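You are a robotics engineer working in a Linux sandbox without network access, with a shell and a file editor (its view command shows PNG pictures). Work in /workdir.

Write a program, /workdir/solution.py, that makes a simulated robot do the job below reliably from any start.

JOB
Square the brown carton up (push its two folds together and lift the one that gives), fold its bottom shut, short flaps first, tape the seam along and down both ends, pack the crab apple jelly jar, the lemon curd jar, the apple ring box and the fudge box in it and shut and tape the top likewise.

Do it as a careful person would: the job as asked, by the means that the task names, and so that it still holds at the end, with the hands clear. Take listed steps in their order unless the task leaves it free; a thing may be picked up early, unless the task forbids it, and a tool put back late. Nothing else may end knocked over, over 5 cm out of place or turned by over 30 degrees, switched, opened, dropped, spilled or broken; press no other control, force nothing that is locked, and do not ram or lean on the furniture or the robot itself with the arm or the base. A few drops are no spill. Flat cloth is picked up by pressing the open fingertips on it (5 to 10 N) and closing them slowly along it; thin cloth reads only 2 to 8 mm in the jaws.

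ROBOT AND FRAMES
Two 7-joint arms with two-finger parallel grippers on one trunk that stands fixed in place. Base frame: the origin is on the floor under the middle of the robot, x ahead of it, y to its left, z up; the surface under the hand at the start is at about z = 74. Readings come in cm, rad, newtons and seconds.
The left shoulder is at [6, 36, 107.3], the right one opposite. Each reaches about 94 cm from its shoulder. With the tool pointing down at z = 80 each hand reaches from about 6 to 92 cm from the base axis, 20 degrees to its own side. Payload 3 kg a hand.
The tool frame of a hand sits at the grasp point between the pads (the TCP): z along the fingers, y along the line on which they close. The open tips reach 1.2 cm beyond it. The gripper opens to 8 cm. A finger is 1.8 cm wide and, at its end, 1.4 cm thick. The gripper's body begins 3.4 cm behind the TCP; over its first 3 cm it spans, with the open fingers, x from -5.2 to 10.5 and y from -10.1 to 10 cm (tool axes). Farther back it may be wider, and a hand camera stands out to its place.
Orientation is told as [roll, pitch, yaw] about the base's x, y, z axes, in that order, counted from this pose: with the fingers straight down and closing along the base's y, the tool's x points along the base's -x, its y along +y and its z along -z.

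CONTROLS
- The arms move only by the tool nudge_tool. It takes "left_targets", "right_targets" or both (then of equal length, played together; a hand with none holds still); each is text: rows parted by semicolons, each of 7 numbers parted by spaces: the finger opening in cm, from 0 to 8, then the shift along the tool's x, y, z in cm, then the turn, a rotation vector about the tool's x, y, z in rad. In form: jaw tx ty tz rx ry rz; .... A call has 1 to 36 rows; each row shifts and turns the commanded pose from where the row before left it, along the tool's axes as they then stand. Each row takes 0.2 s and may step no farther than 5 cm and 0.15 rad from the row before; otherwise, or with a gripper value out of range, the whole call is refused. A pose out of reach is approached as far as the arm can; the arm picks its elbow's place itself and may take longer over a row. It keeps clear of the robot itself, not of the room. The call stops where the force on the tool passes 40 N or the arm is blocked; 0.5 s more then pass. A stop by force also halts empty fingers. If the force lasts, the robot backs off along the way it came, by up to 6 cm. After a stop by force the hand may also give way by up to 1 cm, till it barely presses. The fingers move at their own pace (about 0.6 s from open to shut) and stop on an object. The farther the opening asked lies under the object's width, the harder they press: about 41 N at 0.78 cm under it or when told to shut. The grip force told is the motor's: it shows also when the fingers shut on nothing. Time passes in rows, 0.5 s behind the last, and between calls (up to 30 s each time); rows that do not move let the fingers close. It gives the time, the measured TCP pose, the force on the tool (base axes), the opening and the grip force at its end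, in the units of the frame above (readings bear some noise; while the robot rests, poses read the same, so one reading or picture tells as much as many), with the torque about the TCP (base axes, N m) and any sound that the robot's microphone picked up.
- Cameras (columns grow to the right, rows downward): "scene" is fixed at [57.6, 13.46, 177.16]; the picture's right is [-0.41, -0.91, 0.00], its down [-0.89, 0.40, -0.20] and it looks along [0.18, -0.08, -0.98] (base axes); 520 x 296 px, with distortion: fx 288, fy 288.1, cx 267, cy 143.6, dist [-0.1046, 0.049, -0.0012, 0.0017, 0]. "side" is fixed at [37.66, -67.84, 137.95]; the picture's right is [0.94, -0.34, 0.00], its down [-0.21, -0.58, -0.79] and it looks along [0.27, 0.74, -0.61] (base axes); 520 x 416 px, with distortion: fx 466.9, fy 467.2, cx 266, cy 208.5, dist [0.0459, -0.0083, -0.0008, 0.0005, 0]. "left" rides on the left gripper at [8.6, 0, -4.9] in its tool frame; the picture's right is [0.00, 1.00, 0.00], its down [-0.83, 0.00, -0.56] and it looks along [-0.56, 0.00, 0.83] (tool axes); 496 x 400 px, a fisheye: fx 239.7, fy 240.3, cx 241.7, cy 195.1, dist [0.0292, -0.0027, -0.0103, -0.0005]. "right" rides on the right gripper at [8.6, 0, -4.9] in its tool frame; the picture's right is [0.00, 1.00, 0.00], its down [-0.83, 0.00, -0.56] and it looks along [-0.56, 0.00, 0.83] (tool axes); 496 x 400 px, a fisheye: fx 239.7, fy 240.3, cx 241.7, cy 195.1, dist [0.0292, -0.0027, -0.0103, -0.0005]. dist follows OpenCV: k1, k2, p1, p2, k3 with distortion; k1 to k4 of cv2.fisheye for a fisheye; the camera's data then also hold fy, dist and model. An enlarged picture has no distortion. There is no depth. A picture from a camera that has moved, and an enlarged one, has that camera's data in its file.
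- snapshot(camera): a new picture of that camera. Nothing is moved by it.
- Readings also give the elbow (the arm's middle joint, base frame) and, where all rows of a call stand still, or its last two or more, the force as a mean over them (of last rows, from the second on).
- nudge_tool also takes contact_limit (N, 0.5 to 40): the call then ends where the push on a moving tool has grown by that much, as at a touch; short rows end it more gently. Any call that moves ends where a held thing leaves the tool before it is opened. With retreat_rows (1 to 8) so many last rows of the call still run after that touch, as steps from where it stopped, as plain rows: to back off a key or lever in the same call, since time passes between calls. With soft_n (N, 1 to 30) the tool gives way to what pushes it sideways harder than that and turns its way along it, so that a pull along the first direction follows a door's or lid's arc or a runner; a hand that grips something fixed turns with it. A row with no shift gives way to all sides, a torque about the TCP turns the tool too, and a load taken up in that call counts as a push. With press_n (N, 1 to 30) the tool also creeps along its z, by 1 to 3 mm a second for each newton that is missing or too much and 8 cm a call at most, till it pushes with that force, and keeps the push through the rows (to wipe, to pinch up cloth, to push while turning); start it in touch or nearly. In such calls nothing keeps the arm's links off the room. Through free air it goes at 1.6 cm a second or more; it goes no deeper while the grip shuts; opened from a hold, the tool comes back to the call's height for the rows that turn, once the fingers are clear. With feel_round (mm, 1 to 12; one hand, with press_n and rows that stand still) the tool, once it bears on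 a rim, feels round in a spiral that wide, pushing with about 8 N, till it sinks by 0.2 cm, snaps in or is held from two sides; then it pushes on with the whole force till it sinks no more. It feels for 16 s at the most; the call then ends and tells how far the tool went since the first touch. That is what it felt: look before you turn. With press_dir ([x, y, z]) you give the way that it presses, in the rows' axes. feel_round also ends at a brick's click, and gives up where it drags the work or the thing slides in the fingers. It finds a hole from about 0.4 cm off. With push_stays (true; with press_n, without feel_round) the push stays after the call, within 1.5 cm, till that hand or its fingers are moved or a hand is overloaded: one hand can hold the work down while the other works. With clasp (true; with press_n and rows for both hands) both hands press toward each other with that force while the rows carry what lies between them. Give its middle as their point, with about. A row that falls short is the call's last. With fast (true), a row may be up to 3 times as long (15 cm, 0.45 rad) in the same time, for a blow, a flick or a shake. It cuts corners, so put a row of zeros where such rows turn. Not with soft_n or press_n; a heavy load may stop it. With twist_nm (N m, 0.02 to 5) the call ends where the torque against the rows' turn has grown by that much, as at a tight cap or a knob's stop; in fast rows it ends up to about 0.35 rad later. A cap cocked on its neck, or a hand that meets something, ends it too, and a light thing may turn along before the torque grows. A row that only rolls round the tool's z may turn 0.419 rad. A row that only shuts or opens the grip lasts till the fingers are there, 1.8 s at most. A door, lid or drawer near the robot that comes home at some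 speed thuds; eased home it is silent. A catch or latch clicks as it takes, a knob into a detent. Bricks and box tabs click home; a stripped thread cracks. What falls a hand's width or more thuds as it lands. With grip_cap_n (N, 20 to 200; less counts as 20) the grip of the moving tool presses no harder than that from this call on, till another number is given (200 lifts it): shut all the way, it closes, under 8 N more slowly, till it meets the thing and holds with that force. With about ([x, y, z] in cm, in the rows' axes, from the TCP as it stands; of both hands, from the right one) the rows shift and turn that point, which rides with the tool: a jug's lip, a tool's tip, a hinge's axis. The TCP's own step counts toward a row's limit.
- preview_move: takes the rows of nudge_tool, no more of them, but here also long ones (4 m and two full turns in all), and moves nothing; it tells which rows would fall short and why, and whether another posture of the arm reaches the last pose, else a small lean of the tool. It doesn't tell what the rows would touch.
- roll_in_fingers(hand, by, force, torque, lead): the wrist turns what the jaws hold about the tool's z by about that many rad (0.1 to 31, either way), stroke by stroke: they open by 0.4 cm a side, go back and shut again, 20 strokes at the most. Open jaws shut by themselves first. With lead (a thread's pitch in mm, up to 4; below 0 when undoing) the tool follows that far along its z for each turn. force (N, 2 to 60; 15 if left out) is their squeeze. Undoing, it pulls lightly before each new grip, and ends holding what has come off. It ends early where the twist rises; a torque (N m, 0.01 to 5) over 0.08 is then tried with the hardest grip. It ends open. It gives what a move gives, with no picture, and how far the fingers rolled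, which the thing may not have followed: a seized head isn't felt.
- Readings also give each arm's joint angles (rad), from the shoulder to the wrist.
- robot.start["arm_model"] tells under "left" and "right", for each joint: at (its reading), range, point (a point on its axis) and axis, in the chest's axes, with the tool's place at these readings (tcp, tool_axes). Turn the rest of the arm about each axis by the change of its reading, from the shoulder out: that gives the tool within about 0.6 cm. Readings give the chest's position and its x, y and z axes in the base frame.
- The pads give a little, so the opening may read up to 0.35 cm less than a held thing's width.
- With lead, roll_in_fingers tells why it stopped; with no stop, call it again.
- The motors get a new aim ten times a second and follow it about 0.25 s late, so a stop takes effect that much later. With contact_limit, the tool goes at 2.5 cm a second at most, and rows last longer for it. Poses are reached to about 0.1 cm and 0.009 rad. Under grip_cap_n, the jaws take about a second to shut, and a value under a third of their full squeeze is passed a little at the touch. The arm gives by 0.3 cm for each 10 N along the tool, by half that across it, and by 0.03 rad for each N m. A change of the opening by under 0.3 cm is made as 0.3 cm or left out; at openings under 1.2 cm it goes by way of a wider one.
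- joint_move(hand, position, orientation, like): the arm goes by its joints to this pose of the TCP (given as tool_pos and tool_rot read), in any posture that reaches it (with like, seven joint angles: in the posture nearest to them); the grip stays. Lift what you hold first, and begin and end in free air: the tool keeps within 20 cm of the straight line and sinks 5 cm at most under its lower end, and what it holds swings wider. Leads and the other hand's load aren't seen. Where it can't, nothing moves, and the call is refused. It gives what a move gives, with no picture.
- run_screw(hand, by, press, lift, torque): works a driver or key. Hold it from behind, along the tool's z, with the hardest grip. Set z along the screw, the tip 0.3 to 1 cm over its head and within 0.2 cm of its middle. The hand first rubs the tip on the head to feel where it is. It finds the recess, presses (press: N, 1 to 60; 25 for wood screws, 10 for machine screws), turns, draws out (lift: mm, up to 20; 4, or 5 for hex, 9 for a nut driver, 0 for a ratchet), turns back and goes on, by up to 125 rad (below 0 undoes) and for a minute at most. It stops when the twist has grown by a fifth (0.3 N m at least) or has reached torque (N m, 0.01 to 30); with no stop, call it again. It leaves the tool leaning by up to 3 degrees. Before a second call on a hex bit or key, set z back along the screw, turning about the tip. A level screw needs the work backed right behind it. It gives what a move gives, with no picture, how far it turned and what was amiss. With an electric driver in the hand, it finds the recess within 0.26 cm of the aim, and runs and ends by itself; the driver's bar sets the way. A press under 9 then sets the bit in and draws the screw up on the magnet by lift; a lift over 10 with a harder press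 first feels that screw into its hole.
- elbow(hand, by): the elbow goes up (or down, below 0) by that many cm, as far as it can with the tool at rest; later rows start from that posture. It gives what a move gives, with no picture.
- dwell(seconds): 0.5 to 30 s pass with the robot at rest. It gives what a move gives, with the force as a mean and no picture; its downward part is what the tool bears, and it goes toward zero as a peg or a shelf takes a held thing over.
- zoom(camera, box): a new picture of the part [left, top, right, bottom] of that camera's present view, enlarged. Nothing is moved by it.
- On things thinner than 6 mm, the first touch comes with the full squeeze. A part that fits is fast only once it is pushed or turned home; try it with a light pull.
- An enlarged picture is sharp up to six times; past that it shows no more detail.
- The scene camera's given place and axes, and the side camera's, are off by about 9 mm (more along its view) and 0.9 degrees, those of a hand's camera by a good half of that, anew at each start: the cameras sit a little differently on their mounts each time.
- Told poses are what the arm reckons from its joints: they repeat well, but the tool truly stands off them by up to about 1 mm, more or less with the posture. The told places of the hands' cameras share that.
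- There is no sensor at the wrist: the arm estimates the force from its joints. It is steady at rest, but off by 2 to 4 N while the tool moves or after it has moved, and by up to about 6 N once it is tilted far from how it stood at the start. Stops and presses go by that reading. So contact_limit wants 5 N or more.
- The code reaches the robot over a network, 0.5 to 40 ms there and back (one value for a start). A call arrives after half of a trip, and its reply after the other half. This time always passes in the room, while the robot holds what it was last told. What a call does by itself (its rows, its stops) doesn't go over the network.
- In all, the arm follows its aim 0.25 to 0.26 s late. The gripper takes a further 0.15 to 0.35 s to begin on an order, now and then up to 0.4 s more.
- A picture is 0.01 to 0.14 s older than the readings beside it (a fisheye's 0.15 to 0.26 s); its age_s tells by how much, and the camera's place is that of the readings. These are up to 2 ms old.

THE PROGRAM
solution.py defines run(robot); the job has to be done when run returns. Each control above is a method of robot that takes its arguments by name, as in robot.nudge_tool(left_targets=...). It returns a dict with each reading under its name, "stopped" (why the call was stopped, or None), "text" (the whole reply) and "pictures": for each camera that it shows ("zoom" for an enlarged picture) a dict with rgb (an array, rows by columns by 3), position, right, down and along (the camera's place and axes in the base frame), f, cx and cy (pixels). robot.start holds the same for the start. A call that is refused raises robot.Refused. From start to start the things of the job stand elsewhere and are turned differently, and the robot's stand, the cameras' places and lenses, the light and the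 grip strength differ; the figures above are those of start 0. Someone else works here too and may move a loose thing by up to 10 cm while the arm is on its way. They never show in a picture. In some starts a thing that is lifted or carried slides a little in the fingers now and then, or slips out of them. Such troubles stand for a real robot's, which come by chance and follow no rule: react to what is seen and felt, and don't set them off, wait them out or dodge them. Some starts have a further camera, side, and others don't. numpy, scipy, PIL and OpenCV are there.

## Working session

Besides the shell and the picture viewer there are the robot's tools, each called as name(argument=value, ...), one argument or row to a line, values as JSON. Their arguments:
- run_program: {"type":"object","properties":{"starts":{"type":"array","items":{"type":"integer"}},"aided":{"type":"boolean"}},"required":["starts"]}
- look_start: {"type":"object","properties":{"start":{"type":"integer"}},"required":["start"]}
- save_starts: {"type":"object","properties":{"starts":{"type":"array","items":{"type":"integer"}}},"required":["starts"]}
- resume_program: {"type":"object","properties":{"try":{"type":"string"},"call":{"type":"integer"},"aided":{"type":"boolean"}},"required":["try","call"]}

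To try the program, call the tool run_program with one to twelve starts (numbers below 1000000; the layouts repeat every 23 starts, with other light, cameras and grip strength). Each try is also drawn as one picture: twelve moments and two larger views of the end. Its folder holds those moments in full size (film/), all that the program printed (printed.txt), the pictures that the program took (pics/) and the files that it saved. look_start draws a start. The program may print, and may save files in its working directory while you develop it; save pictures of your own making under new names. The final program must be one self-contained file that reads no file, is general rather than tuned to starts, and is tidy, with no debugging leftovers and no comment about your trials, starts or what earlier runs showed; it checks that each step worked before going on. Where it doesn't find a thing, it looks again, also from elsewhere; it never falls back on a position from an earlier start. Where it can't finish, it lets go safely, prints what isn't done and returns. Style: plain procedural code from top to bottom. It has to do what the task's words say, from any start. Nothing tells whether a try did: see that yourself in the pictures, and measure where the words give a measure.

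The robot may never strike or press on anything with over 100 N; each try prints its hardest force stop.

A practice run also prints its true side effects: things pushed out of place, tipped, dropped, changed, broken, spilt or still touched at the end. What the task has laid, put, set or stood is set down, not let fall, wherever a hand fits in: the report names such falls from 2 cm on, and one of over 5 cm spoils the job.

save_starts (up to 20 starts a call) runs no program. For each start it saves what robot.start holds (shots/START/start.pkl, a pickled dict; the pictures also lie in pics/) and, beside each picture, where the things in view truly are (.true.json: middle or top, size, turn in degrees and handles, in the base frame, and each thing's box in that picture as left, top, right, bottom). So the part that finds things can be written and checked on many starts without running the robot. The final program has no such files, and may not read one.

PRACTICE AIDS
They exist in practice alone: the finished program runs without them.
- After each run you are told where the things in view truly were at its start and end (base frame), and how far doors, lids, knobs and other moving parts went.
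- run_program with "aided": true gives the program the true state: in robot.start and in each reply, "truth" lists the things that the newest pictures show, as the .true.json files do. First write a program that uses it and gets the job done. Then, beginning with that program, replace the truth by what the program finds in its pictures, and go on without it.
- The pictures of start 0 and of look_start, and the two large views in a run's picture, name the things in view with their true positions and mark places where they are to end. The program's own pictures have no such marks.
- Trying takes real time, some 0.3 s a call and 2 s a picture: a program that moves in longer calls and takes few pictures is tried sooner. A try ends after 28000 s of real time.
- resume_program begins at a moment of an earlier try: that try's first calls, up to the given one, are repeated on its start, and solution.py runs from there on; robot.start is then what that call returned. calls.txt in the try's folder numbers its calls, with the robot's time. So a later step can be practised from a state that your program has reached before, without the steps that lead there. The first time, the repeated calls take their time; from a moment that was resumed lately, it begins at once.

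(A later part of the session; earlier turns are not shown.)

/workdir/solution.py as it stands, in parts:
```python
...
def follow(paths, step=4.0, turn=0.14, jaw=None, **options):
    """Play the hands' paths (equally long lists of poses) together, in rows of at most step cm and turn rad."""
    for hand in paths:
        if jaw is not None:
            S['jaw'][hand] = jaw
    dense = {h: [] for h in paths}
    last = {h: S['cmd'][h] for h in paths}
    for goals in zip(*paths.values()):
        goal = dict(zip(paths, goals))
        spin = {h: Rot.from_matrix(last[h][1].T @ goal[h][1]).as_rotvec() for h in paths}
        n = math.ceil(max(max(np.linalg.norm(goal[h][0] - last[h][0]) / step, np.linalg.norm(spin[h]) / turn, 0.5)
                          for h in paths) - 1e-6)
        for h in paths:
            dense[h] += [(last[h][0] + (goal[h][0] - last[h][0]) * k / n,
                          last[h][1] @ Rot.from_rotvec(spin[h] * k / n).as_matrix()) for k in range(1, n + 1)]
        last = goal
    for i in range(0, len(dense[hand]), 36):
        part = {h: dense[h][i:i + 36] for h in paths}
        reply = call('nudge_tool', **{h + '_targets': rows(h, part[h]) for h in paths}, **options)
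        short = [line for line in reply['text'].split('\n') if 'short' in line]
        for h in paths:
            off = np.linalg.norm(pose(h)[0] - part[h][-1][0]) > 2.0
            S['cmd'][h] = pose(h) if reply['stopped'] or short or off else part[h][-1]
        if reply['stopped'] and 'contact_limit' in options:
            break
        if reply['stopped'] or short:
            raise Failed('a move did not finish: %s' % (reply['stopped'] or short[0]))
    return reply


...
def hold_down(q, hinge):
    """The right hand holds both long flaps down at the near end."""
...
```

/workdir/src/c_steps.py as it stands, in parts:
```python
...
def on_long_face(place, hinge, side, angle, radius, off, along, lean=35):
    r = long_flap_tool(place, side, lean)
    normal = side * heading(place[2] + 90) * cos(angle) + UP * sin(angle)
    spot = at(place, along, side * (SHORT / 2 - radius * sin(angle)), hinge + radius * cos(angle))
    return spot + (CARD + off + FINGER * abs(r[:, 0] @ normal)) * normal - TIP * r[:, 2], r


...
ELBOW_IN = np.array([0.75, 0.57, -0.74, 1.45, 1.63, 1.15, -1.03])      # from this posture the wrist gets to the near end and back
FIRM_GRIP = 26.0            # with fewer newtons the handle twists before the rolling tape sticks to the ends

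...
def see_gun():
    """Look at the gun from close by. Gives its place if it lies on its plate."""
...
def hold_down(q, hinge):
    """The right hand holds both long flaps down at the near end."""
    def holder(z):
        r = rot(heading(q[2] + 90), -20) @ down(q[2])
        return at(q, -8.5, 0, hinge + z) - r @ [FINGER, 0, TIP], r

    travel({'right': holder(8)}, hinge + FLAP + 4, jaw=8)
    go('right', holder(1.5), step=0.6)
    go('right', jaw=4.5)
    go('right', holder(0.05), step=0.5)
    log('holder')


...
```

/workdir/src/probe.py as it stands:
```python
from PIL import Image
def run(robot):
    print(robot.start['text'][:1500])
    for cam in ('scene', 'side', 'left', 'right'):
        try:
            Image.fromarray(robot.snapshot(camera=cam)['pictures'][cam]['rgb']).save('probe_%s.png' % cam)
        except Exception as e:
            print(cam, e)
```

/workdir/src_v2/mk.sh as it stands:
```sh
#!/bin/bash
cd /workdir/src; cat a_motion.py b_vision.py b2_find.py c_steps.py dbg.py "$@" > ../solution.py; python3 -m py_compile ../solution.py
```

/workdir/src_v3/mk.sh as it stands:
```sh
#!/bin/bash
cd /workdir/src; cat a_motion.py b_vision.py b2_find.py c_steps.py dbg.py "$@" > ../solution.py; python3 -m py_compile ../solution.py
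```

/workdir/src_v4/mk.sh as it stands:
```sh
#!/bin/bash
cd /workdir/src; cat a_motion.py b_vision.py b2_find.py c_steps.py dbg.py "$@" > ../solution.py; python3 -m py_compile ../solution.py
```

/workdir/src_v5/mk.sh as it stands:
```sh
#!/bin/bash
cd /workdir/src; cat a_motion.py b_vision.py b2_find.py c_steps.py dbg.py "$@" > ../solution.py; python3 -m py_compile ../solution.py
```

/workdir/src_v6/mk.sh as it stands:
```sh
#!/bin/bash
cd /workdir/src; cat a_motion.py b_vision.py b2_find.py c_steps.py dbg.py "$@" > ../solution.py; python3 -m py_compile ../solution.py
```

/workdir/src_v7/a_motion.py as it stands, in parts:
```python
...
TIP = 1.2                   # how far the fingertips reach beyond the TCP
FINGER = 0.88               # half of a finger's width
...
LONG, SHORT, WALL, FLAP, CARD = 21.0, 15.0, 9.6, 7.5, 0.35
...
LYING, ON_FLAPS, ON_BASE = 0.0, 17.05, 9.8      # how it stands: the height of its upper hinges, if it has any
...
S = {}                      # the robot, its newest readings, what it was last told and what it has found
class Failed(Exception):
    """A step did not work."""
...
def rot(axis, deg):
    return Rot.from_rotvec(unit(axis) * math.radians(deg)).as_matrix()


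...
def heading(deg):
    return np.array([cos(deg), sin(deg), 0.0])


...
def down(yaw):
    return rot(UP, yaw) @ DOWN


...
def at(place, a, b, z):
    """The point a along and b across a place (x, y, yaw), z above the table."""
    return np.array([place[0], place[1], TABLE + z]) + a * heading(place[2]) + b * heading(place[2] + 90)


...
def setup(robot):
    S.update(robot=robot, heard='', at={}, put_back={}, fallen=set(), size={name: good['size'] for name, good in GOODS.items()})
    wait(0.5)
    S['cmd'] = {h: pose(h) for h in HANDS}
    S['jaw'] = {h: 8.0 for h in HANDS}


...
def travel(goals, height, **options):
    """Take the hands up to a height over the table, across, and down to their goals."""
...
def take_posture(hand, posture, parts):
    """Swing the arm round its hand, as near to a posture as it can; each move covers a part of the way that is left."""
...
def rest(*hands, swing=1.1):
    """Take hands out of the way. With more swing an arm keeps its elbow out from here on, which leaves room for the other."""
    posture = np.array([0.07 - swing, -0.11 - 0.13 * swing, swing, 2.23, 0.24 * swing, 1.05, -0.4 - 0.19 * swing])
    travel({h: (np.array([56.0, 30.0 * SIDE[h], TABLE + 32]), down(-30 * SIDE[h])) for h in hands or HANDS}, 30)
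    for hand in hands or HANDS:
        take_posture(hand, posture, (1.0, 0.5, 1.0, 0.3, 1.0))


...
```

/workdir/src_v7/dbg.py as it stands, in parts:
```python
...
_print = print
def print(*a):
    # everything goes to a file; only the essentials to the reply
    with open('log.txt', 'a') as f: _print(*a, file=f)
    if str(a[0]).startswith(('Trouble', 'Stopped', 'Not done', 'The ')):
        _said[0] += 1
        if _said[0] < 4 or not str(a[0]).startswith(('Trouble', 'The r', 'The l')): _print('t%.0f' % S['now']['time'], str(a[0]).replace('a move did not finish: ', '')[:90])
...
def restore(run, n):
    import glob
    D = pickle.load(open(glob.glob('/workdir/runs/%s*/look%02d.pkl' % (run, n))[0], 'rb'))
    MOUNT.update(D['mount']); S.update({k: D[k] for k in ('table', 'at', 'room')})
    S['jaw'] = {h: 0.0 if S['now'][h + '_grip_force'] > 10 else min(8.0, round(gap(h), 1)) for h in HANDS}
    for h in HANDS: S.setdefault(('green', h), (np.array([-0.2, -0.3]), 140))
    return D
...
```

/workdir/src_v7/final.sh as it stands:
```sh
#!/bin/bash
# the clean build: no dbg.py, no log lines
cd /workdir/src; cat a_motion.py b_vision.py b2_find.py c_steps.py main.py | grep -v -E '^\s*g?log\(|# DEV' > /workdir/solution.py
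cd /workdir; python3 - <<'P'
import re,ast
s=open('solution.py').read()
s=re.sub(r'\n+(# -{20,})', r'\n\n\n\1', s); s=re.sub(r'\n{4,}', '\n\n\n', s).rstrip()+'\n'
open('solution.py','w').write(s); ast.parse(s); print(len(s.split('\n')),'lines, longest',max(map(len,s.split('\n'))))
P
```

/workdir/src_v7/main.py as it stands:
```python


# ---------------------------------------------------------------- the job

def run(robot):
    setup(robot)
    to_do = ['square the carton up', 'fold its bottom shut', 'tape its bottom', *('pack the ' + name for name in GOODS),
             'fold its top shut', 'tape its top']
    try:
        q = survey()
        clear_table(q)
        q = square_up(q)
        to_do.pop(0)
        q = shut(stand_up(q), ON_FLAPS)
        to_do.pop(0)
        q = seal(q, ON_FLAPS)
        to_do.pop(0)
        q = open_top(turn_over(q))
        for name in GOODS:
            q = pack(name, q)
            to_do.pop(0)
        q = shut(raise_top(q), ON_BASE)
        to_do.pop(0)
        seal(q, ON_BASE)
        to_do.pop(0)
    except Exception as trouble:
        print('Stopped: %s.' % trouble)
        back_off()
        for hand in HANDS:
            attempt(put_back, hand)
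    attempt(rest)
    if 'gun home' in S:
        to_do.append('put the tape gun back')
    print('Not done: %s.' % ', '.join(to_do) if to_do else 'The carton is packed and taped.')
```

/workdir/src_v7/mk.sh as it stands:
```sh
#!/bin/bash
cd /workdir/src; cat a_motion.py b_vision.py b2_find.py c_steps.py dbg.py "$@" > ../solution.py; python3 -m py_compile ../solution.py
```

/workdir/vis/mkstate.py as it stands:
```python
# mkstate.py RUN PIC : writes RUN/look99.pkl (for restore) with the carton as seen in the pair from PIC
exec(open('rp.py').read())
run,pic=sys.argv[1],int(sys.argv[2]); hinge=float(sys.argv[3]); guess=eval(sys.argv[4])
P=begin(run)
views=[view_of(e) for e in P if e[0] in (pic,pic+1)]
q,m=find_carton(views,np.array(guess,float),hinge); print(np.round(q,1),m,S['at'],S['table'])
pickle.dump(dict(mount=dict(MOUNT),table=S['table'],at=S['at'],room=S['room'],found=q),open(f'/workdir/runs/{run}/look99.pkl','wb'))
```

resume_program(
  try="098_start241",
  call=182,
)

```text
start 241: the program ran to its end; ended at 400 s after 4 calls; force stops 0; side effects: preserves carton back bottom is still touched; parcel gun is still touched; picture: runs/099_start241/film.png
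truly, at the start (base frame, cm): brown carton middle [72.7, -8.7, 74.2], turned -88.0 degrees; crab apple jelly jar middle [60.7, 6.5, 77.1], turned 118.0 degrees; brown carton inside top [68.5, -8.8, 81.8], turned -88.0 degrees; lemon curd jar middle [63.8, -41.0, 77.1], turned -127.0 degrees; apple ring box middle [85.8, 15.0, 77.0], turned 17.0 degrees; fudge box middle [83.4, -40.4, 76.0], turned -101.0 degrees; brown carton left bottom flap middle [64.4, -6.0, 74.8], turned to 0.0 degrees (shut 90.0, open 0.0); brown carton right bottom flap middle [65.1, -27.0, 74.4], turned to -0.0 degrees (shut 90.0, open 0.0); brown carton back bottom flap middle [64.6, -24.0, 75.1], turned to 0.0 degrees (shut 90.0, open 0.0); brown carton left wall middle [72.6, -5.7, 74.8], turned to 2.0 degrees (shut 90.0, open 0.0); red tape gun middle [77.9, 28.8, 76.9], turned 0.0 degrees; brown carton front bottom flap middle [64.1, -9.0, 74.2], turned to 0.0 degrees (shut 90.0, open 0.0); brown carton right wall middle [73.4, -26.7, 74.4], turned to 2.0 degrees (shut 90.0, open 0.0); brown carton back wall middle [73.3, -23.6, 75.1], turned to 178.0 degrees (shut 90.0, open 0.0); brown carton left top flap middle [80.9, -5.4, 74.8], turned to 0.0 degrees (shut 90.0, open 0.0); brown carton front top flap middle [81.4, -8.4, 74.2], turned to 0.0 degrees (shut 90.0, open 0.0)
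truly, at the end (base frame, cm): crab apple jelly jar middle [65.2, 43.1, 77.1], turned 167.0 degrees; brown carton inside top [68.1, -0.4, 90.6], turned -142.0 degrees; lemon curd jar middle [65.2, -53.0, 77.1], turned -133.0 degrees; apple ring box middle [80.2, 43.1, 77.0], turned 1.0 degrees; fudge box middle [78.0, -51.0, 76.0], turned -180.0 degrees; brown carton back bottom flap middle [69.9, -3.8, 91.2], turned to 90.3 degrees (shut 90.0, open 0.0); red tape gun middle [63.8, -2.8, 113.7], turned -144.0 degrees; brown carton back wall middle [72.3, -6.8, 86.4], turned to 92.6 degrees (shut 90.0, open 0.0); brown carton right bottom flap middle [62.5, -4.9, 90.8], turned to 90.0 degrees (shut 90.0, open 0.0); brown carton front bottom flap middle [65.7, 2.7, 91.2], turned to 90.3 degrees (shut 90.0, open 0.0); brown carton left bottom flap middle [73.2, 3.8, 90.8], turned to 90.0 degrees (shut 90.0, open 0.0); brown carton right wall middle [59.4, -7.1, 86.4], turned to 87.4 degrees (shut 90.0, open 0.0); brown carton back top flap middle [72.2, -6.8, 77.8], turned to 1.3 degrees (shut 90.0, open 0.0); brown carton left wall middle [76.3, 6.0, 86.4], turned to 87.4 degrees (shut 90.0, open 0.0); brown carton right top flap middle [59.4, -7.1, 78.2], turned to -0.0 degrees (shut 90.0, open 0.0); brown carton left top flap middle [76.3, 6.0, 78.2], turned to 0.0 degrees (shut 90.0, open 0.0)
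truly, parts that move: brown carton left bottom flap turns from 90 (shut) to 0 (open) degrees: 0 at the start, 0 to 112.6 on the way, 90 at the end; brown carton right bottom flap turns from 90 (shut) to 0 (open) degrees: -0 at the start, -0 to 116 on the way, 90 at the end; brown carton back bottom flap turns from 90 (shut) to 0 (open) degrees: 0 at the start, -1.5 to 90.3 on the way, 90.3 at the end; brown carton left wall turns from 90 (shut) to 0 (open) degrees: 2 at the start, 2 to 135 on the way, 87.4 at the end; brown carton front bottom flap turns from 90 (shut) to 0 (open) degrees: 0 at the start, -1 to 90.4 on the way, 90.3 at the end; brown carton right wall turns from 90 (shut) to 0 (open) degrees: 2 at the start, 2 to 135 on the way, 87.4 at the end; brown carton back wall turns from 90 (shut) to 0 (open) degrees: 178 at the start, 45 to 178 on the way, 92.6 at the end; brown carton left top flap turns from 90 (shut) to 0 (open) degrees: 0 at the start, 0 to 0 on the way, 0 at the end
time: 399.1
left_tool_pos: [65.13, -1.25, 117.28]
left_tool_rot: [-0.185, -1.044, -0.721]
left_contact_force: [-0.7, 2.8, -4.3]
left_moment: [-0.08, -0.06, 0.11]
left_finger_gap: 2.21
left_grip_force: 34.7
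left_joint angles: [1.133, 0.141, -0.574, 1.929, 1.442, 0.363, -1.447]
left_elbow: [14.8, 27.7, 137.6]
left hand out of reach, approached as far as the arm can: row 8 (row 8: the arm would meet the other arm; short by 1.9 cm and 0.052 rad)
right_tool_pos: [70.21, -7.13, 92.93]
right_tool_rot: [0.0, -0.669, 2.223]
right_contact_force: [-0.3, -0.8, 1.0]
right_moment: [-0.07, 0.29, -0.08]
right_finger_gap: 7.99
right_grip_force: 0.0
right_joint angles: [-2.395, -0.976, 2.339, 1.216, 1.182, 1.677, -2.34]
right_elbow: [31.61, -20.39, 120.21]
left joints allow a turn about the tool's z of: [2.094, -3.491]
the right forearm leant on something, up to 22 N
chest position: [-0.02, -0.04, 107.3]
chest axes: [[1.0, 0.0, 0.0002], [0.0, 1.0, 0.0005], [-0.0002, -0.0005, 1.0]]
stops so far: 1
stopped in row 9 (right hand): the arm was blocked (hand on something outside); the commanded pose is now the measured one
```

```bash
cd /workdir; cp solution.py src/probe.py; cp solution_v7.py solution.py; ls runs | tail -2; ls runs/099*
```

```text
098_start246
099_start241
calls.txt
film
film.png
pics
printed.txt
probe_left.png
probe_right.png
probe_scene.png
probe_side.png
solution.py
```

```bash
cd /workdir
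cat vis/jt.py; grep -n "t3[45][0-9] \|t3[67][0-9] " runs/096_start212/joints.txt | grep -E "tape|hold_down" | sed -E 's/ l \[.*g[0-9.]+\/[0-9]+ r / r /' | cut -c1-150 | head -24; sed -n 140,168p runs/098_start241/calls.txt | tr '\n' ';' | sed 's/nudge_tool/n/g'; grep -l "leant" runs/*/log.txt runs/*/printed.txt 2>/dev/null | tail; grep -n "leant\|def call\|_call" src/dbg.py
```

```text
# per step: which elbow branches were used, smallest |q6|, smallest limit margin
import re,sys,glob,collections,numpy as np
R=np.array([[-2.86,2.86],[-1.73,1.73],[-2.86,2.86],[0.1,3.04],[-2.86,2.86],[-0.58,3.12],[-3.65,2.08]])
T=collections.OrderedDict()
for f in sorted(sum((glob.glob('/workdir/runs/%s*/joints.txt'%a) for a in sys.argv[1:]),[])):
    stage='b'; seen=collections.defaultdict(dict)
    for l in open(f):
        w=l.split(' ',2); names=w[1].split('<')
        if 'splay' in names: stage='t'
        names=[n for n in names if n not in('travel','approach','wait','look','roll','press','feel')]
        if not names or names[0] in('back_off','setup','rest'): continue
        Q=[np.array(eval(x)) for x in re.findall(r' ?[lr] (\[[^\]]*\])',w[2])]
        for h,q in zip('lr',Q):
            seen[stage+' '+names[0],h].setdefault('q',[]).append(q)
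    for k,v in seen.items():
        q=np.array(v['q']); m=np.minimum(q-R[:,0],R[:,1]-q); i=abs(q[:,1]).argmax()
        T.setdefault(k[0],{}).setdefault(k[1],[]).append(('+' if q[i,1]>0 else '-',abs(q[:,5]).min(),m.min(),m.min(axis=0).argmin()+1))
for k,v in T.items():
    print('%-16s'%k,*['%s %s q6>%.2f lim %.2f(j%d) |'%(h,''.join(x[0] for x in v[h]),min(x[1] for x in v[h]),*min(x[2:] for x in v[h])) for h in 'lr'])
128:t340 take_gun<tape<seal r [-1.03, -0.27, 1.09, 2.23, 0.27, 1.06, -0.61] p[56.0, -30.0, 106.0] F[0, 1, 0] g4.02/0
129:t343 approach<take_gun<tape r [-1.03, -0.27, 1.09, 2.23, 0.27, 1.06, -0.61] p[56.0, -30.0, 106.0] F[0, 1, 0] g4.02/0
130:t344 take_gun<tape<seal r [-1.03, -0.27, 1.09, 2.23, 0.27, 1.06, -0.61] p[56.0, -30.0, 106.0] F[0, 1, 0] g4.02/0
132:t348 travel<hold_down<tape r [-0.53, 0.35, 1.04, 2.13, -0.44, 0.52, 0.13] p[60.9, -5.8, 100.4] F[0, 0, 0] g8.00/0
133:t351 hold_down<tape<seal r [-0.37, 0.44, 0.86, 2.14, -0.61, 0.41, 0.24] p[61.0, -5.8, 94.2] F[0, 0, 6] g8.00/0
134:t353 hold_down<tape<seal r [-0.36, 0.45, 0.85, 2.14, -0.61, 0.42, 0.24] p[61.0, -5.7, 94.1] F[-1, 0, 3] g4.56/2
135:t354 hold_down<tape<seal r [-0.33, 0.47, 0.81, 2.14, -0.64, 0.39, 0.26] p[61.0, -5.8, 92.9] F[0, 1, 7] g4.41/0
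136:t355 tape<seal r [-0.33, 0.47, 0.81, 2.14, -0.64, 0.39, 0.26] p[61.0, -5.8, 92.8] F[0, 0, 7] g4.41/0
137:t362 travel<tape<seal r [-0.33, 0.47, 0.81, 2.14, -0.64, 0.39, 0.26] p[61.0, -5.8, 92.8] F[0, 0, 6] g4.41/0
139:t364 touch_down<tack<tape r [-0.33, 0.47, 0.81, 2.14, -0.64, 0.39, 0.26] p[61.0, -5.8, 92.8] F[0, 0, 6] g4.41/0
143:t370 tack<tape<seal r [-0.33, 0.47, 0.81, 2.14, -0.64, 0.39, 0.27] p[61.0, -5.7, 92.8] F[0, 0, 5] g4.45/0
144:t372 tack<tape<seal r [-0.33, 0.47, 0.81, 2.14, -0.64, 0.39, 0.26] p[61.0, -5.7, 92.8] F[0, 0, 5] g4.45/0
145:t373 tack<tape<seal r [-0.53, 0.34, 1.04, 2.13, -0.44, 0.53, 0.13] p[61.0, -5.8, 100.5] F[0, 0, 0] g4.49/0
147:t378 travel<lay_strip<tape r [-0.46, 1.22, 1.25, 1.29, -0.46, 1.37, -1.63] p[69.8, -7.2, 94.9] F[1, -1, -2] g8.00/0
148:t379 bear_down<lay_strip<tape r [-0.45, 1.24, 1.23, 1.3, -0.47, 1.34, -1.64] p[69.8, -7.1, 92.9] F[-1, -1, 5] g7.96/0
140 313.2 s n;141 323.8 s dwell;142 325.7 s n;143 329.0 s n;144 330.1 s dwell;145 330.1 s snapshot;146 330.2 s snapshot;147 334.6 s n;148 338.6 s joint_move;149 340.6 s n;150 342.9 s joint_move;151 348.2 s n;152 349.3 s dwell;153 349.3 s snapshot;154 350.9 s n;155 353.8 s n;156 355.6 s n;157 356.6 s dwell;158 356.6 s snapshot;159 359.6 s n;160 362.4 s n;161 364.7 s n;162 365.9 s n;163 367.1 s n;164 374.1 s n;165 375.1 s dwell;166 375.2 s snapshot;167 376.4 s n;168 377.1 s n;runs/099_start241/printed.txt
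36:_call = call
38:def call(control, **k):
39:    r = _call(control, **k); _new[0] += ' '.join(l for l in r['text'].split('\n') if 'heard' in l).replace('heard: ', ' ')
```

```bash
cd /workdir; python3 vis/jt.py 092 096 | cut -c1-150; sed -n 36,52p src/dbg.py | cut -c1-260; cd vis; python3 mkstate.py 098_start241 177 17.05 "[68,-1,40,0,88,45,88,45]" | cut -c1-200
```

```text
b look_round     l +++++++++++++++ q6>0.92 lim 0.92(j4) | r +++++++++++++++ q6>0.92 lim 0.91(j4) |
b pick           l +++++++++++++++ q6>0.34 lim 0.31(j2) | r +++++++++++++++ q6>0.24 lim 0.39(j2) |
b carry          l +++++++++++++++ q6>0.36 lim 0.00(j6) | r +++++++++++++++ q6>0.08 lim 0.65(j2) |
b look_at        l ++++ q6>0.68 lim 0.46(j2) | r ++++ q6>0.70 lim 0.67(j4) |
b see            l +++++++++++++++ q6>0.85 lim 0.43(j3) | r +++++++++++++++ q6>0.44 lim 0.55(j3) |
b drag           l +++++++++++++++ q6>0.61 lim 0.59(j2) | r +++++++++++++++ q6>0.35 lim 0.46(j3) |
b open_up        l +++++++++++++++ q6>0.47 lim 0.61(j2) | r +++++++++++++++ q6>0.51 lim 1.01(j2) |
b roll_over      l +++++++++++++++ q6>0.98 lim 0.29(j7) | r +++++++++++++++ q6>1.37 lim 0.33(j7) |
b carry_by_flap  l --------------- q6>1.05 lim 0.81(j4) | r +++++++++++++++ q6>1.10 lim 0.72(j2) |
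b fold_shorts    l +++++++++++++++ q6>0.70 lim 0.53(j7) | r --------------- q6>1.28 lim 0.70(j3) |
b fold_longs     l +++++++++++++++ q6>0.09 lim 0.67(j6) | r +++++++++++++++ q6>1.18 lim 0.53(j2) |
b fold_long      l +++++++++++++++ q6>0.09 lim 0.67(j6) | r +++++++++++++++ q6>1.18 lim 0.53(j2) |
b see_gun        l +++++++++++++++ q6>0.16 lim 0.01(j7) | r --------------- q6>1.05 lim 0.81(j4) |
b take_gun       l +++++++++++++++ q6>0.00 lim 0.29(j7) | r --------------- q6>1.05 lim 0.81(j4) |
b hold_down      l +++++++++++++++ q6>0.03 lim 0.30(j7) | r +++++++++++++++ q6>0.39 lim 0.90(j4) |
b tape           l +++++++++++++++ q6>0.01 lim 0.32(j7) | r +++++++++++++++ q6>0.39 lim 0.90(j4) |
b touch_down     l +++++++++++++++ q6>0.29 lim 0.87(j6) | r +++++++++++++++ q6>0.39 lim 0.90(j4) |
b bear_down      l +++++++++++++++ q6>0.26 lim 0.84(j6) | r +++++++++++++++ q6>0.39 lim 0.48(j2) |
b tack           l +++++++++++++++ q6>0.57 lim 1.03(j2) | r +++++++++++++++ q6>0.39 lim 0.90(j4) |
b lay_strip      l +++++++++++++++ q6>0.02 lim 0.01(j6) | r +++++++++++++++ q6>1.34 lim 0.47(j2) |
b put_back       l +++++++++++++++ q6>0.00 lim 0.01(j7) | r +++++++++++++++ q6>1.39 lim 0.52(j2) |
t splay          l +++++++++++++++ q6>0.41 lim 0.58(j2) | r +++++++++++++++ q6>0.32 lim 0.60(j2) |
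t see            l ++-+-++-+++-+-+ q6>1.30 lim 0.42(j1) | r -++-+++++++-+++ q6>0.58 lim 0.72(j4) |
t pick           l --+++++++++++++ q6>0.49 lim 0.19(j1) | r +++++++++++++++ q6>0.50 lim 0.29(j1) |
t carry          l +-+++++++++++++ q6>0.68 lim 0.38(j3) | r -++++++++++++++ q6>0.94 lim 0.37(j3) |
t pack           l +-+++++++++++++ q6>1.05 lim 0.51(j3) | r -++++++++++++++ q6>1.05 lim 0.49(j3) |
t look_at        l ---+++- q6>0.70 lim 0.29(j2) | r -----+- q6>0.70 lim 0.43(j4) |
t put_back       l +++++++++++++++ q6>0.00 lim 0.00(j5) | r -++++++++++++++ q6>1.05 lim 0.40(j2) |
t raise_flaps    l +-+++++++++++++ q6>0.18 lim 0.44(j1) | r -++-+++++++-+-+ q6>0.44 lim 0.40(j3) |
t fold_shorts    l +++++++++++++++ q6>0.62 lim 0.37(j7) | r -----+---+----- q6>0.80 lim 0.58(j3) |
t fold_longs     l -+---+---++-+-+ q6>0.01 lim 0.39(j2) | r +++++++++++++++ q6>1.07 lim 0.43(j2) |
t fold_long      l -+---+---++-+-+ q6>0.01 lim 0.39(j3) | r +++++++++++++++ q6>1.07 lim 0.43(j2) |
t see_gun        l +++++++++++++++ q6>0.14 lim -0.01(j7) | r --------------- q6>1.05 lim 0.81(j4) |
t take_gun       l +++++++++++++++ q6>0.00 lim 0.22(j7) | r --------------- q6>1.05 lim 0.81(j4) |
t hold_down      l +++++++++++++++ q6>0.01 lim 0.23(j7) | r +++++++++++++++ q6>0.27 lim 0.85(j6) |
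t tape           l +++++++++++++++ q6>0.01 lim 0.26(j7) | r +++++++++++++++ q6>0.27 lim 0.85(j6) |
t touch_down     l +++++++++++++++ q6>0.18 lim 0.76(j6) | r +++++++++++++++ q6>0.27 lim 0.85(j6) |
t bear_down      l +++++++++++++++ q6>0.17 lim 0.75(j6) | r +++++++++++++++ q6>0.27 lim 0.35(j2) |
t tack           l +++++++++++++++ q6>0.52 lim 0.91(j2) | r +++++++++++++++ q6>0.27 lim 0.85(j6) |
t lay_strip      l +++++++++++++++ q6>0.18 lim -0.01(j6) | r +++++++++++++++ q6>1.27 lim 0.34(j2) |
t lay_gun_back   l + q6>0.58 lim -0.01(j7) | r + q6>1.05 lim 0.53(j2) |
t right_gun      l + q6>0.09 lim 0.49(j6) | r - q6>1.05 lim 0.81(j4) |
b take_posture   l +++ q6>0.09 lim 0.20(j7) | r +++ q6>0.80 lim 0.48(j2) |
t take_posture   l +++ q6>0.09 lim 0.22(j7) | r +++ q6>0.68 lim 0.35(j2) |
t tip            l ++- q6>0.69 lim 0.00(j5) | r +++ q6>0.64 lim 0.00(j5) |
b right_gun      l + q6>0.22 lim 0.62(j7) | r - q6>1.05 lim 0.81(j4) |
_call = call
_new = ['']
def call(control, **k):
    r = _call(control, **k); _new[0] += ' '.join(l for l in r['text'].split('\n') if 'heard' in l).replace('heard: ', ' ')
    import sys
    f, names = sys._getframe(1), []
    while f and f.f_code.co_name != 'run': names.append(f.f_code.co_name); f = f.f_back
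    with open('joints.txt', 'a') as j:
        _print('t%.0f' % r['time'], '<'.join([n for n in names if n not in ('follow', 'go', 'both', 'attempt')][:3]), *['%s %s p%s F%s g%.2f/%.0f' % (h[0], np.round(r[h + '_joint angles'], 2).tolist(), np.round(pose(h)[0], 1).tolist(), np.int32(force(h)).tolis
    if r['stopped']: print('  stopped t%.0f' % r['time'], r['stopped'])
    return r
def heard():
    h = _new[0]; _new[0] = ''
    return h
def log(tag):
    print(tag, 't%.0f' % S['now']['time'], *['%s F%s d%s g%.2f' % (h[0], np.round(force(h)).astype(int).tolist(), np.round(pose(h)[0] - S['cmd'][h][0], 2).tolist(), gap(h)) for h in HANDS], heard())
def true_lying(T):
[67.7 -0.6 37.7 -2.4 89.3 52.5 87.5 52.3] 0.5988718124004964 {'tape gun': array([68.67, 27.01,  1.05]), 'crab apple jelly jar': array([60.65,  6.54,  0.  ]), 'lemon curd jar': array([ 63.58, -41.08,  
```

```bash
cd /workdir; python3 - <<'P'
p='src/dbg.py'
s=open(p).read()
s=s.replace("""    if r['stopped']: print('  stopped t%.0f' % r['time'], r['stopped'])
""","""    if r['stopped']: print('  stopped t%.0f' % r['time'], r['stopped'])
    for l in r['text'].split('\\n'):
        if 'leant' in l: print('  LEANT t%.0f' % r['time'], names[:5], l); _print('LEANT t%.0f' % r['time'], [n for n in names if n not in ('follow', 'go', 'both', 'attempt')][:3], l)
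        key = re.sub(r'-?[0-9.]+', '#', l.split(':')[0] if re.match(r'(left|right)_|chest|time', l) else l)[:110]
        if key not in _kinds:
            _kinds.add(key)
            with open('kinds.txt', 'a') as j: _print(key, file=j)
""").replace("_call = call\n","_call = call\nimport re\n_kinds = set()\n")
open(p,'w').write(s)
P
cat > src/t24.py <<'E'


def run(robot):
    setup(robot); q = S['carton'] = restore('098_start241', 99)['found']
    def show(tag): _print(tag, np.round(S['now']['right_joint angles'], 2).tolist())
    def holder(q, z):
        r = rot(heading(q[2] + 90), -20) @ down(q[2])
        return at(q, -8.5, 0, ON_FLAPS + z) - r @ [FINGER, 0, TIP], r
    show('start')
    rest('left', swing=0.1)
    rest('right'); show('rest')
    travel({'right': holder(q, 8)}, ON_FLAPS + FLAP + 4, jaw=8); show('holder')
    for swing in (1.1, 0.1, 1.3):
        for yaw in (36, 43):
            rest('right', swing=swing); show('  rest %s' % swing)
            travel({'right': holder([*q[:2], yaw], 8)}, ON_FLAPS + FLAP + 4, jaw=8); show('  holder %s' % yaw)
E
bash src/mk.sh t24.py
```

```text
(no output)
```

resume_program(
  try="098_start241",
  call=146,
)

```text
start 241: the program ran to its end; ended at 378 s after 20 calls; force stops 0; side effects: none; picture: runs/100_start241/film.png
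truly, at the start (base frame, cm): brown carton middle [72.7, -8.7, 74.2], turned -88.0 degrees; crab apple jelly jar middle [60.7, 6.5, 77.1], turned 118.0 degrees; brown carton inside top [68.5, -8.8, 81.8], turned -88.0 degrees; lemon curd jar middle [63.8, -41.0, 77.1], turned -127.0 degrees; apple ring box middle [85.8, 15.0, 77.0], turned 17.0 degrees; fudge box middle [83.4, -40.4, 76.0], turned -101.0 degrees; brown carton left bottom flap middle [64.4, -6.0, 74.8], turned to 0.0 degrees (shut 90.0, open 0.0); brown carton right bottom flap middle [65.1, -27.0, 74.4], turned to -0.0 degrees (shut 90.0, open 0.0); brown carton back bottom flap middle [64.6, -24.0, 75.1], turned to 0.0 degrees (shut 90.0, open 0.0); brown carton left wall middle [72.6, -5.7, 74.8], turned to 2.0 degrees (shut 90.0, open 0.0); red tape gun middle [77.9, 28.8, 76.9], turned 0.0 degrees; brown carton front bottom flap middle [64.1, -9.0, 74.2], turned to 0.0 degrees (shut 90.0, open 0.0); brown carton right wall middle [73.4, -26.7, 74.4], turned to 2.0 degrees (shut 90.0, open 0.0); brown carton back wall middle [73.3, -23.6, 75.1], turned to 178.0 degrees (shut 90.0, open 0.0); brown carton left top flap middle [80.9, -5.4, 74.8], turned to 0.0 degrees (shut 90.0, open 0.0); brown carton front top flap middle [81.4, -8.4, 74.2], turned to 0.0 degrees (shut 90.0, open 0.0)
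truly, at the end (base frame, cm): brown carton middle [63.3, 5.7, 86.4], turned -142.0 degrees; crab apple jelly jar middle [65.2, 43.1, 77.1], turned 167.0 degrees; brown carton inside top [68.0, -0.4, 90.6], turned -142.0 degrees; lemon curd jar middle [65.2, -53.0, 77.1], turned -133.0 degrees; apple ring box middle [80.2, 43.1, 77.0], turned 1.0 degrees; fudge box middle [78.0, -51.0, 76.0], turned -180.0 degrees; brown carton right bottom flap middle [62.4, -4.9, 90.9], turned to 88.7 degrees (shut 90.0, open 0.0); brown carton back bottom flap middle [70.4, -4.4, 93.5], turned to 52.8 degrees (shut 90.0, open 0.0); brown carton front bottom flap middle [65.2, 3.3, 93.5], turned to 53.0 degrees (shut 90.0, open 0.0); brown carton right wall middle [59.3, -7.1, 86.4], turned to 87.5 degrees (shut 90.0, open 0.0); brown carton back wall middle [72.2, -6.8, 86.4], turned to 92.5 degrees (shut 90.0, open 0.0); brown carton left bottom flap middle [73.1, 3.8, 90.9], turned to 88.7 degrees (shut 90.0, open 0.0); brown carton right top flap middle [59.3, -7.1, 78.2], turned to -0.0 degrees (shut 90.0, open 0.0); brown carton left wall middle [76.2, 6.0, 86.4], turned to 87.5 degrees (shut 90.0, open 0.0); brown carton back top flap middle [72.2, -6.8, 77.8], turned to 1.2 degrees (shut 90.0, open 0.0); brown carton front top flap middle [63.4, 5.6, 77.8], turned to 1.5 degrees (shut 90.0, open 0.0)
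truly, parts that move: brown carton left bottom flap turns from 90 (shut) to 0 (open) degrees: 0 at the start, 0 to 112.6 on the way, 88.7 at the end; brown carton right bottom flap turns from 90 (shut) to 0 (open) degrees: -0 at the start, -0 to 116 on the way, 88.7 at the end; brown carton back bottom flap turns from 90 (shut) to 0 (open) degrees: 0 at the start, -1.5 to 90.3 on the way, 52.8 at the end; brown carton left wall turns from 90 (shut) to 0 (open) degrees: 2 at the start, 2 to 135 on the way, 87.5 at the end; brown carton front bottom flap turns from 90 (shut) to 0 (open) degrees: 0 at the start, -1 to 90.4 on the way, 53 at the end; brown carton right wall turns from 90 (shut) to 0 (open) degrees: 2 at the start, 2 to 135 on the way, 87.5 at the end; brown carton back wall turns from 90 (shut) to 0 (open) degrees: 178 at the start, 45 to 178 on the way, 92.5 at the end; brown carton left top flap turns from 90 (shut) to 0 (open) degrees: 0 at the start, 0 to 0 on the way, 0 at the end
start [-1.56, 0.35, 2.0, 2.17, -0.19, 0.8, -0.42]
rest [-1.03, -0.27, 1.09, 2.23, 0.28, 1.06, -0.62]
holder [-0.5, 0.37, 1.03, 2.1, -0.48, 0.55, 0.16]
  rest 1.1 [-1.04, -0.27, 1.1, 2.23, 0.27, 1.05, -0.61]
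  holder 36 [-1.63, -0.37, 2.1, 2.09, 0.65, 0.6, -0.56]
  rest 1.1 [-1.04, -0.27, 1.1, 2.23, 0.28, 1.06, -0.61]
  holder 43 [-0.52, 0.38, 1.03, 2.09, -0.43, 0.55, 0.01]
  rest 0.1 [-0.0, -0.12, 0.12, 2.24, 0.02, 1.02, -0.41]
  holder 36 [0.21, 0.19, 0.3, 2.13, -0.02, 0.48, -0.12]
  rest 0.1 [-0.0, -0.12, 0.12, 2.24, 0.02, 1.02, -0.43]
  holder 43 [0.2, 0.2, 0.29, 2.11, 0.08, 0.51, -0.35]
  rest 1.3 [-1.19, -0.38, 1.23, 2.22, 0.41, 1.09, -0.71]
  holder 36 [-1.54, -0.45, 1.99, 2.08, 0.77, 0.64, -0.64]
  rest 1.3 [-1.17, -0.36, 1.21, 2.22, 0.39, 1.08, -0.7]
  holder 43 [-1.63, -0.41, 2.06, 2.06, 0.75, 0.65, -0.78]
```

```bash
cd /workdir; cat > src/t24.py <<'E'


def run(robot):
    setup(robot); q = S['carton'] = restore('098_start241', 99)['found']
    def J(): return np.round(S['now']['right_joint angles'][:3], 2).tolist()
    def holder(q, z):
        r = rot(heading(q[2] + 90), -20) @ down(q[2])
        return at(q, -8.5, 0, ON_FLAPS + z) - r @ [FINGER, 0, TIP], r
    OUT = np.array([-0.5, 0.37, 1.03, 2.1, -0.46, 0.55, 0.1])
    rest('left', swing=0.1)
    for swing in (0.4, 0.7):
        for p in ([66, -2.5, 33], [66, 0.5, 33], [66, -2.5, 45], [70.5, 0.5, 36]):
            rest('right', swing=swing); a = J()
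            travel({'right': holder(p, 8)}, ON_FLAPS + FLAP + 4, jaw=8); b = J()
            take_posture('right', OUT, (1.0,)); c = J()
            travel({'right': on_long_face(p, ON_FLAPS, -1, 90, 1.8, 9, -2.0, lean=38)}, ON_FLAPS + 8, jaw=8)
            _print(swing, p, a, b, c, J())
E
bash src/mk.sh t24.py
```

```text
(no output)
```

resume_program(
  try="098_start241",
  call=146,
)

```text
start 241: the program ran to its end; ended at 449 s after 43 calls; force stops 0; side effects: none; picture: runs/101_start241/film.png
truly, at the start (base frame, cm): brown carton middle [72.7, -8.7, 74.2], turned -88.0 degrees; crab apple jelly jar middle [60.7, 6.5, 77.1], turned 118.0 degrees; brown carton inside top [68.5, -8.8, 81.8], turned -88.0 degrees; lemon curd jar middle [63.8, -41.0, 77.1], turned -127.0 degrees; apple ring box middle [85.8, 15.0, 77.0], turned 17.0 degrees; fudge box middle [83.4, -40.4, 76.0], turned -101.0 degrees; brown carton left bottom flap middle [64.4, -6.0, 74.8], turned to 0.0 degrees (shut 90.0, open 0.0); brown carton right bottom flap middle [65.1, -27.0, 74.4], turned to -0.0 degrees (shut 90.0, open 0.0); brown carton back bottom flap middle [64.6, -24.0, 75.1], turned to 0.0 degrees (shut 90.0, open 0.0); brown carton left wall middle [72.6, -5.7, 74.8], turned to 2.0 degrees (shut 90.0, open 0.0); red tape gun middle [77.9, 28.8, 76.9], turned 0.0 degrees; brown carton front bottom flap middle [64.1, -9.0, 74.2], turned to 0.0 degrees (shut 90.0, open 0.0); brown carton right wall middle [73.4, -26.7, 74.4], turned to 2.0 degrees (shut 90.0, open 0.0); brown carton back wall middle [73.3, -23.6, 75.1], turned to 178.0 degrees (shut 90.0, open 0.0); brown carton left top flap middle [80.9, -5.4, 74.8], turned to 0.0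 degrees (shut 90.0, open 0.0); brown carton front top flap middle [81.4, -8.4, 74.2], turned to 0.0 degrees (shut 90.0, open 0.0)
truly, at the end (base frame, cm): brown carton middle [63.3, 5.7, 86.4], turned -142.0 degrees; crab apple jelly jar middle [65.2, 43.1, 77.1], turned 167.0 degrees; lemon curd jar middle [65.2, -53.0, 77.1], turned -133.0 degrees; apple ring box middle [80.2, 43.1, 77.0], turned 1.0 degrees; fudge box middle [78.0, -51.0, 76.0], turned -180.0 degrees; brown carton back bottom flap middle [70.4, -4.4, 93.5], turned to 52.8 degrees (shut 90.0, open 0.0); brown carton front bottom flap middle [65.2, 3.3, 93.5], turned to 53.0 degrees (shut 90.0, open 0.0); brown carton left bottom flap middle [73.1, 3.8, 90.9], turned to 88.7 degrees (shut 90.0, open 0.0); brown carton right bottom flap middle [62.4, -4.9, 90.9], turned to 88.7 degrees (shut 90.0, open 0.0); brown carton back wall middle [72.2, -6.8, 86.4], turned to 92.5 degrees (shut 90.0, open 0.0); brown carton left wall middle [76.2, 6.0, 86.4], turned to 87.5 degrees (shut 90.0, open 0.0); brown carton right wall middle [59.3, -7.1, 86.4], turned to 87.5 degrees (shut 90.0, open 0.0); brown carton back top flap middle [72.2, -6.8, 77.8], turned to 1.2 degrees (shut 90.0, open 0.0); brown carton left top flap middle [76.2, 6.0, 78.2], turned to 0.0 degrees (shut 90.0, open 0.0); brown carton right top flap middle [59.3, -7.1, 78.2], turned to -0.0 degrees (shut 90.0, open 0.0); brown carton front top flap middle [63.4, 5.6, 77.8], turned to 1.5 degrees (shut 90.0, open 0.0)
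truly, parts that move: brown carton left bottom flap turns from 90 (shut) to 0 (open) degrees: 0 at the start, 0 to 88.7 on the way, 88.7 at the end; brown carton right bottom flap turns from 90 (shut) to 0 (open) degrees: -0 at the start, -0 to 88.7 on the way, 88.7 at the end; brown carton back bottom flap turns from 90 (shut) to 0 (open) degrees: 0 at the start, 0 to 52.8 on the way, 52.8 at the end; brown carton left wall turns from 90 (shut) to 0 (open) degrees: 2 at the start, 2 to 87.5 on the way, 87.5 at the end; brown carton front bottom flap turns from 90 (shut) to 0 (open) degrees: 0 at the start, 0 to 53 on the way, 53 at the end; brown carton right wall turns from 90 (shut) to 0 (open) degrees: 2 at the start, 2 to 87.5 on the way, 87.5 at the end; brown carton back wall turns from 90 (shut) to 0 (open) degrees: 178 at the start, 92.5 to 178 on the way, 92.5 at the end; brown carton left top flap turns from 90 (shut) to 0 (open) degrees: 0 at the start, 0 to 0 on the way, 0 at the end
0.4 [66, -2.5, 33] [-0.32, -0.13, 0.42] [-0.08, 0.15, 0.58] [-0.58, 0.26, 1.08] [-0.6, 1.09, 1.33]
0.4 [66, 0.5, 33] [-0.36, -0.13, 0.47] [-0.08, 0.19, 0.62] [-0.41, 0.28, 0.96] [-0.52, 1.08, 1.29]
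0.4 [66, -2.5, 45] [-0.33, -0.13, 0.44] [-0.11, 0.16, 0.57] [-0.66, 0.32, 1.14] [-0.42, 1.13, 1.25]
0.4 [70.5, 0.5, 36] [-0.35, -0.13, 0.46] [-0.04, 0.31, 0.56] [-0.36, 0.42, 0.9] [-0.31, 1.18, 1.22]
0.7 [66, -2.5, 33] [-0.66, -0.16, 0.75] [-0.37, 0.19, 0.87] [-0.58, 0.26, 1.08] [-0.6, 1.09, 1.33]
0.7 [66, 0.5, 33] [-0.65, -0.16, 0.75] [-0.29, 0.24, 0.84] [-0.39, 0.28, 0.95] [-0.52, 1.09, 1.3]
0.7 [66, -2.5, 45] [-0.64, -0.16, 0.74] [-0.37, 0.2, 0.84] [-0.66, 0.31, 1.13] [-0.42, 1.13, 1.25]
0.7 [70.5, 0.5, 36] [-0.65, -0.16, 0.75] [-0.24, 0.36, 0.76] [-0.36, 0.41, 0.89] [-0.29, 1.18, 1.2]
```

```bash
cd /workdir; python3 - <<'P'
p='src/c_steps.py'
s=open(p).read()
s=s.replace("""FIRM_GRIP = 26.0 ""","""ELBOW_OUT = np.array([-0.5, 0.37, 1.03, 2.1, -0.46, 0.55, 0.1])        # and in this one the other arm leaves it room for that
FIRM_GRIP = 26.0 """)
s=s.replace("""    travel({'right': holder(8)}, hinge + FLAP + 4, jaw=8)
""","""    travel({'right': holder(8)}, hinge + FLAP + 4, jaw=8)
    take_posture('right', ELBOW_OUT, (1.0,))
    if S['now']['right_joint angles'][1] < 0:
        raise Failed('the right elbow is in the way of the left arm')
""")
s=s.replace("""    rest('left', swing=0.1)
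    rest('right')
    if see_gun()""","""    rest('left', swing=0.1)
    rest('right', swing=0.6)
    if see_gun()""")
open(p,'w').write(s)
P
diff src/c_steps.py src_v7/c_steps.py; bash src/mk.sh main.py
```

```text
531d530
< ELBOW_OUT = np.array([-0.5, 0.37, 1.03, 2.1, -0.46, 0.55, 0.1])        # and in this one the other arm leaves it room for that
716,718d714
<     take_posture('right', ELBOW_OUT, (1.0,))
<     if S['now']['right_joint angles'][1] < 0:
<         raise Failed('the right elbow is in the way of the left arm')
785c781
<     rest('right', swing=0.6)
---
>     rest('right')
```

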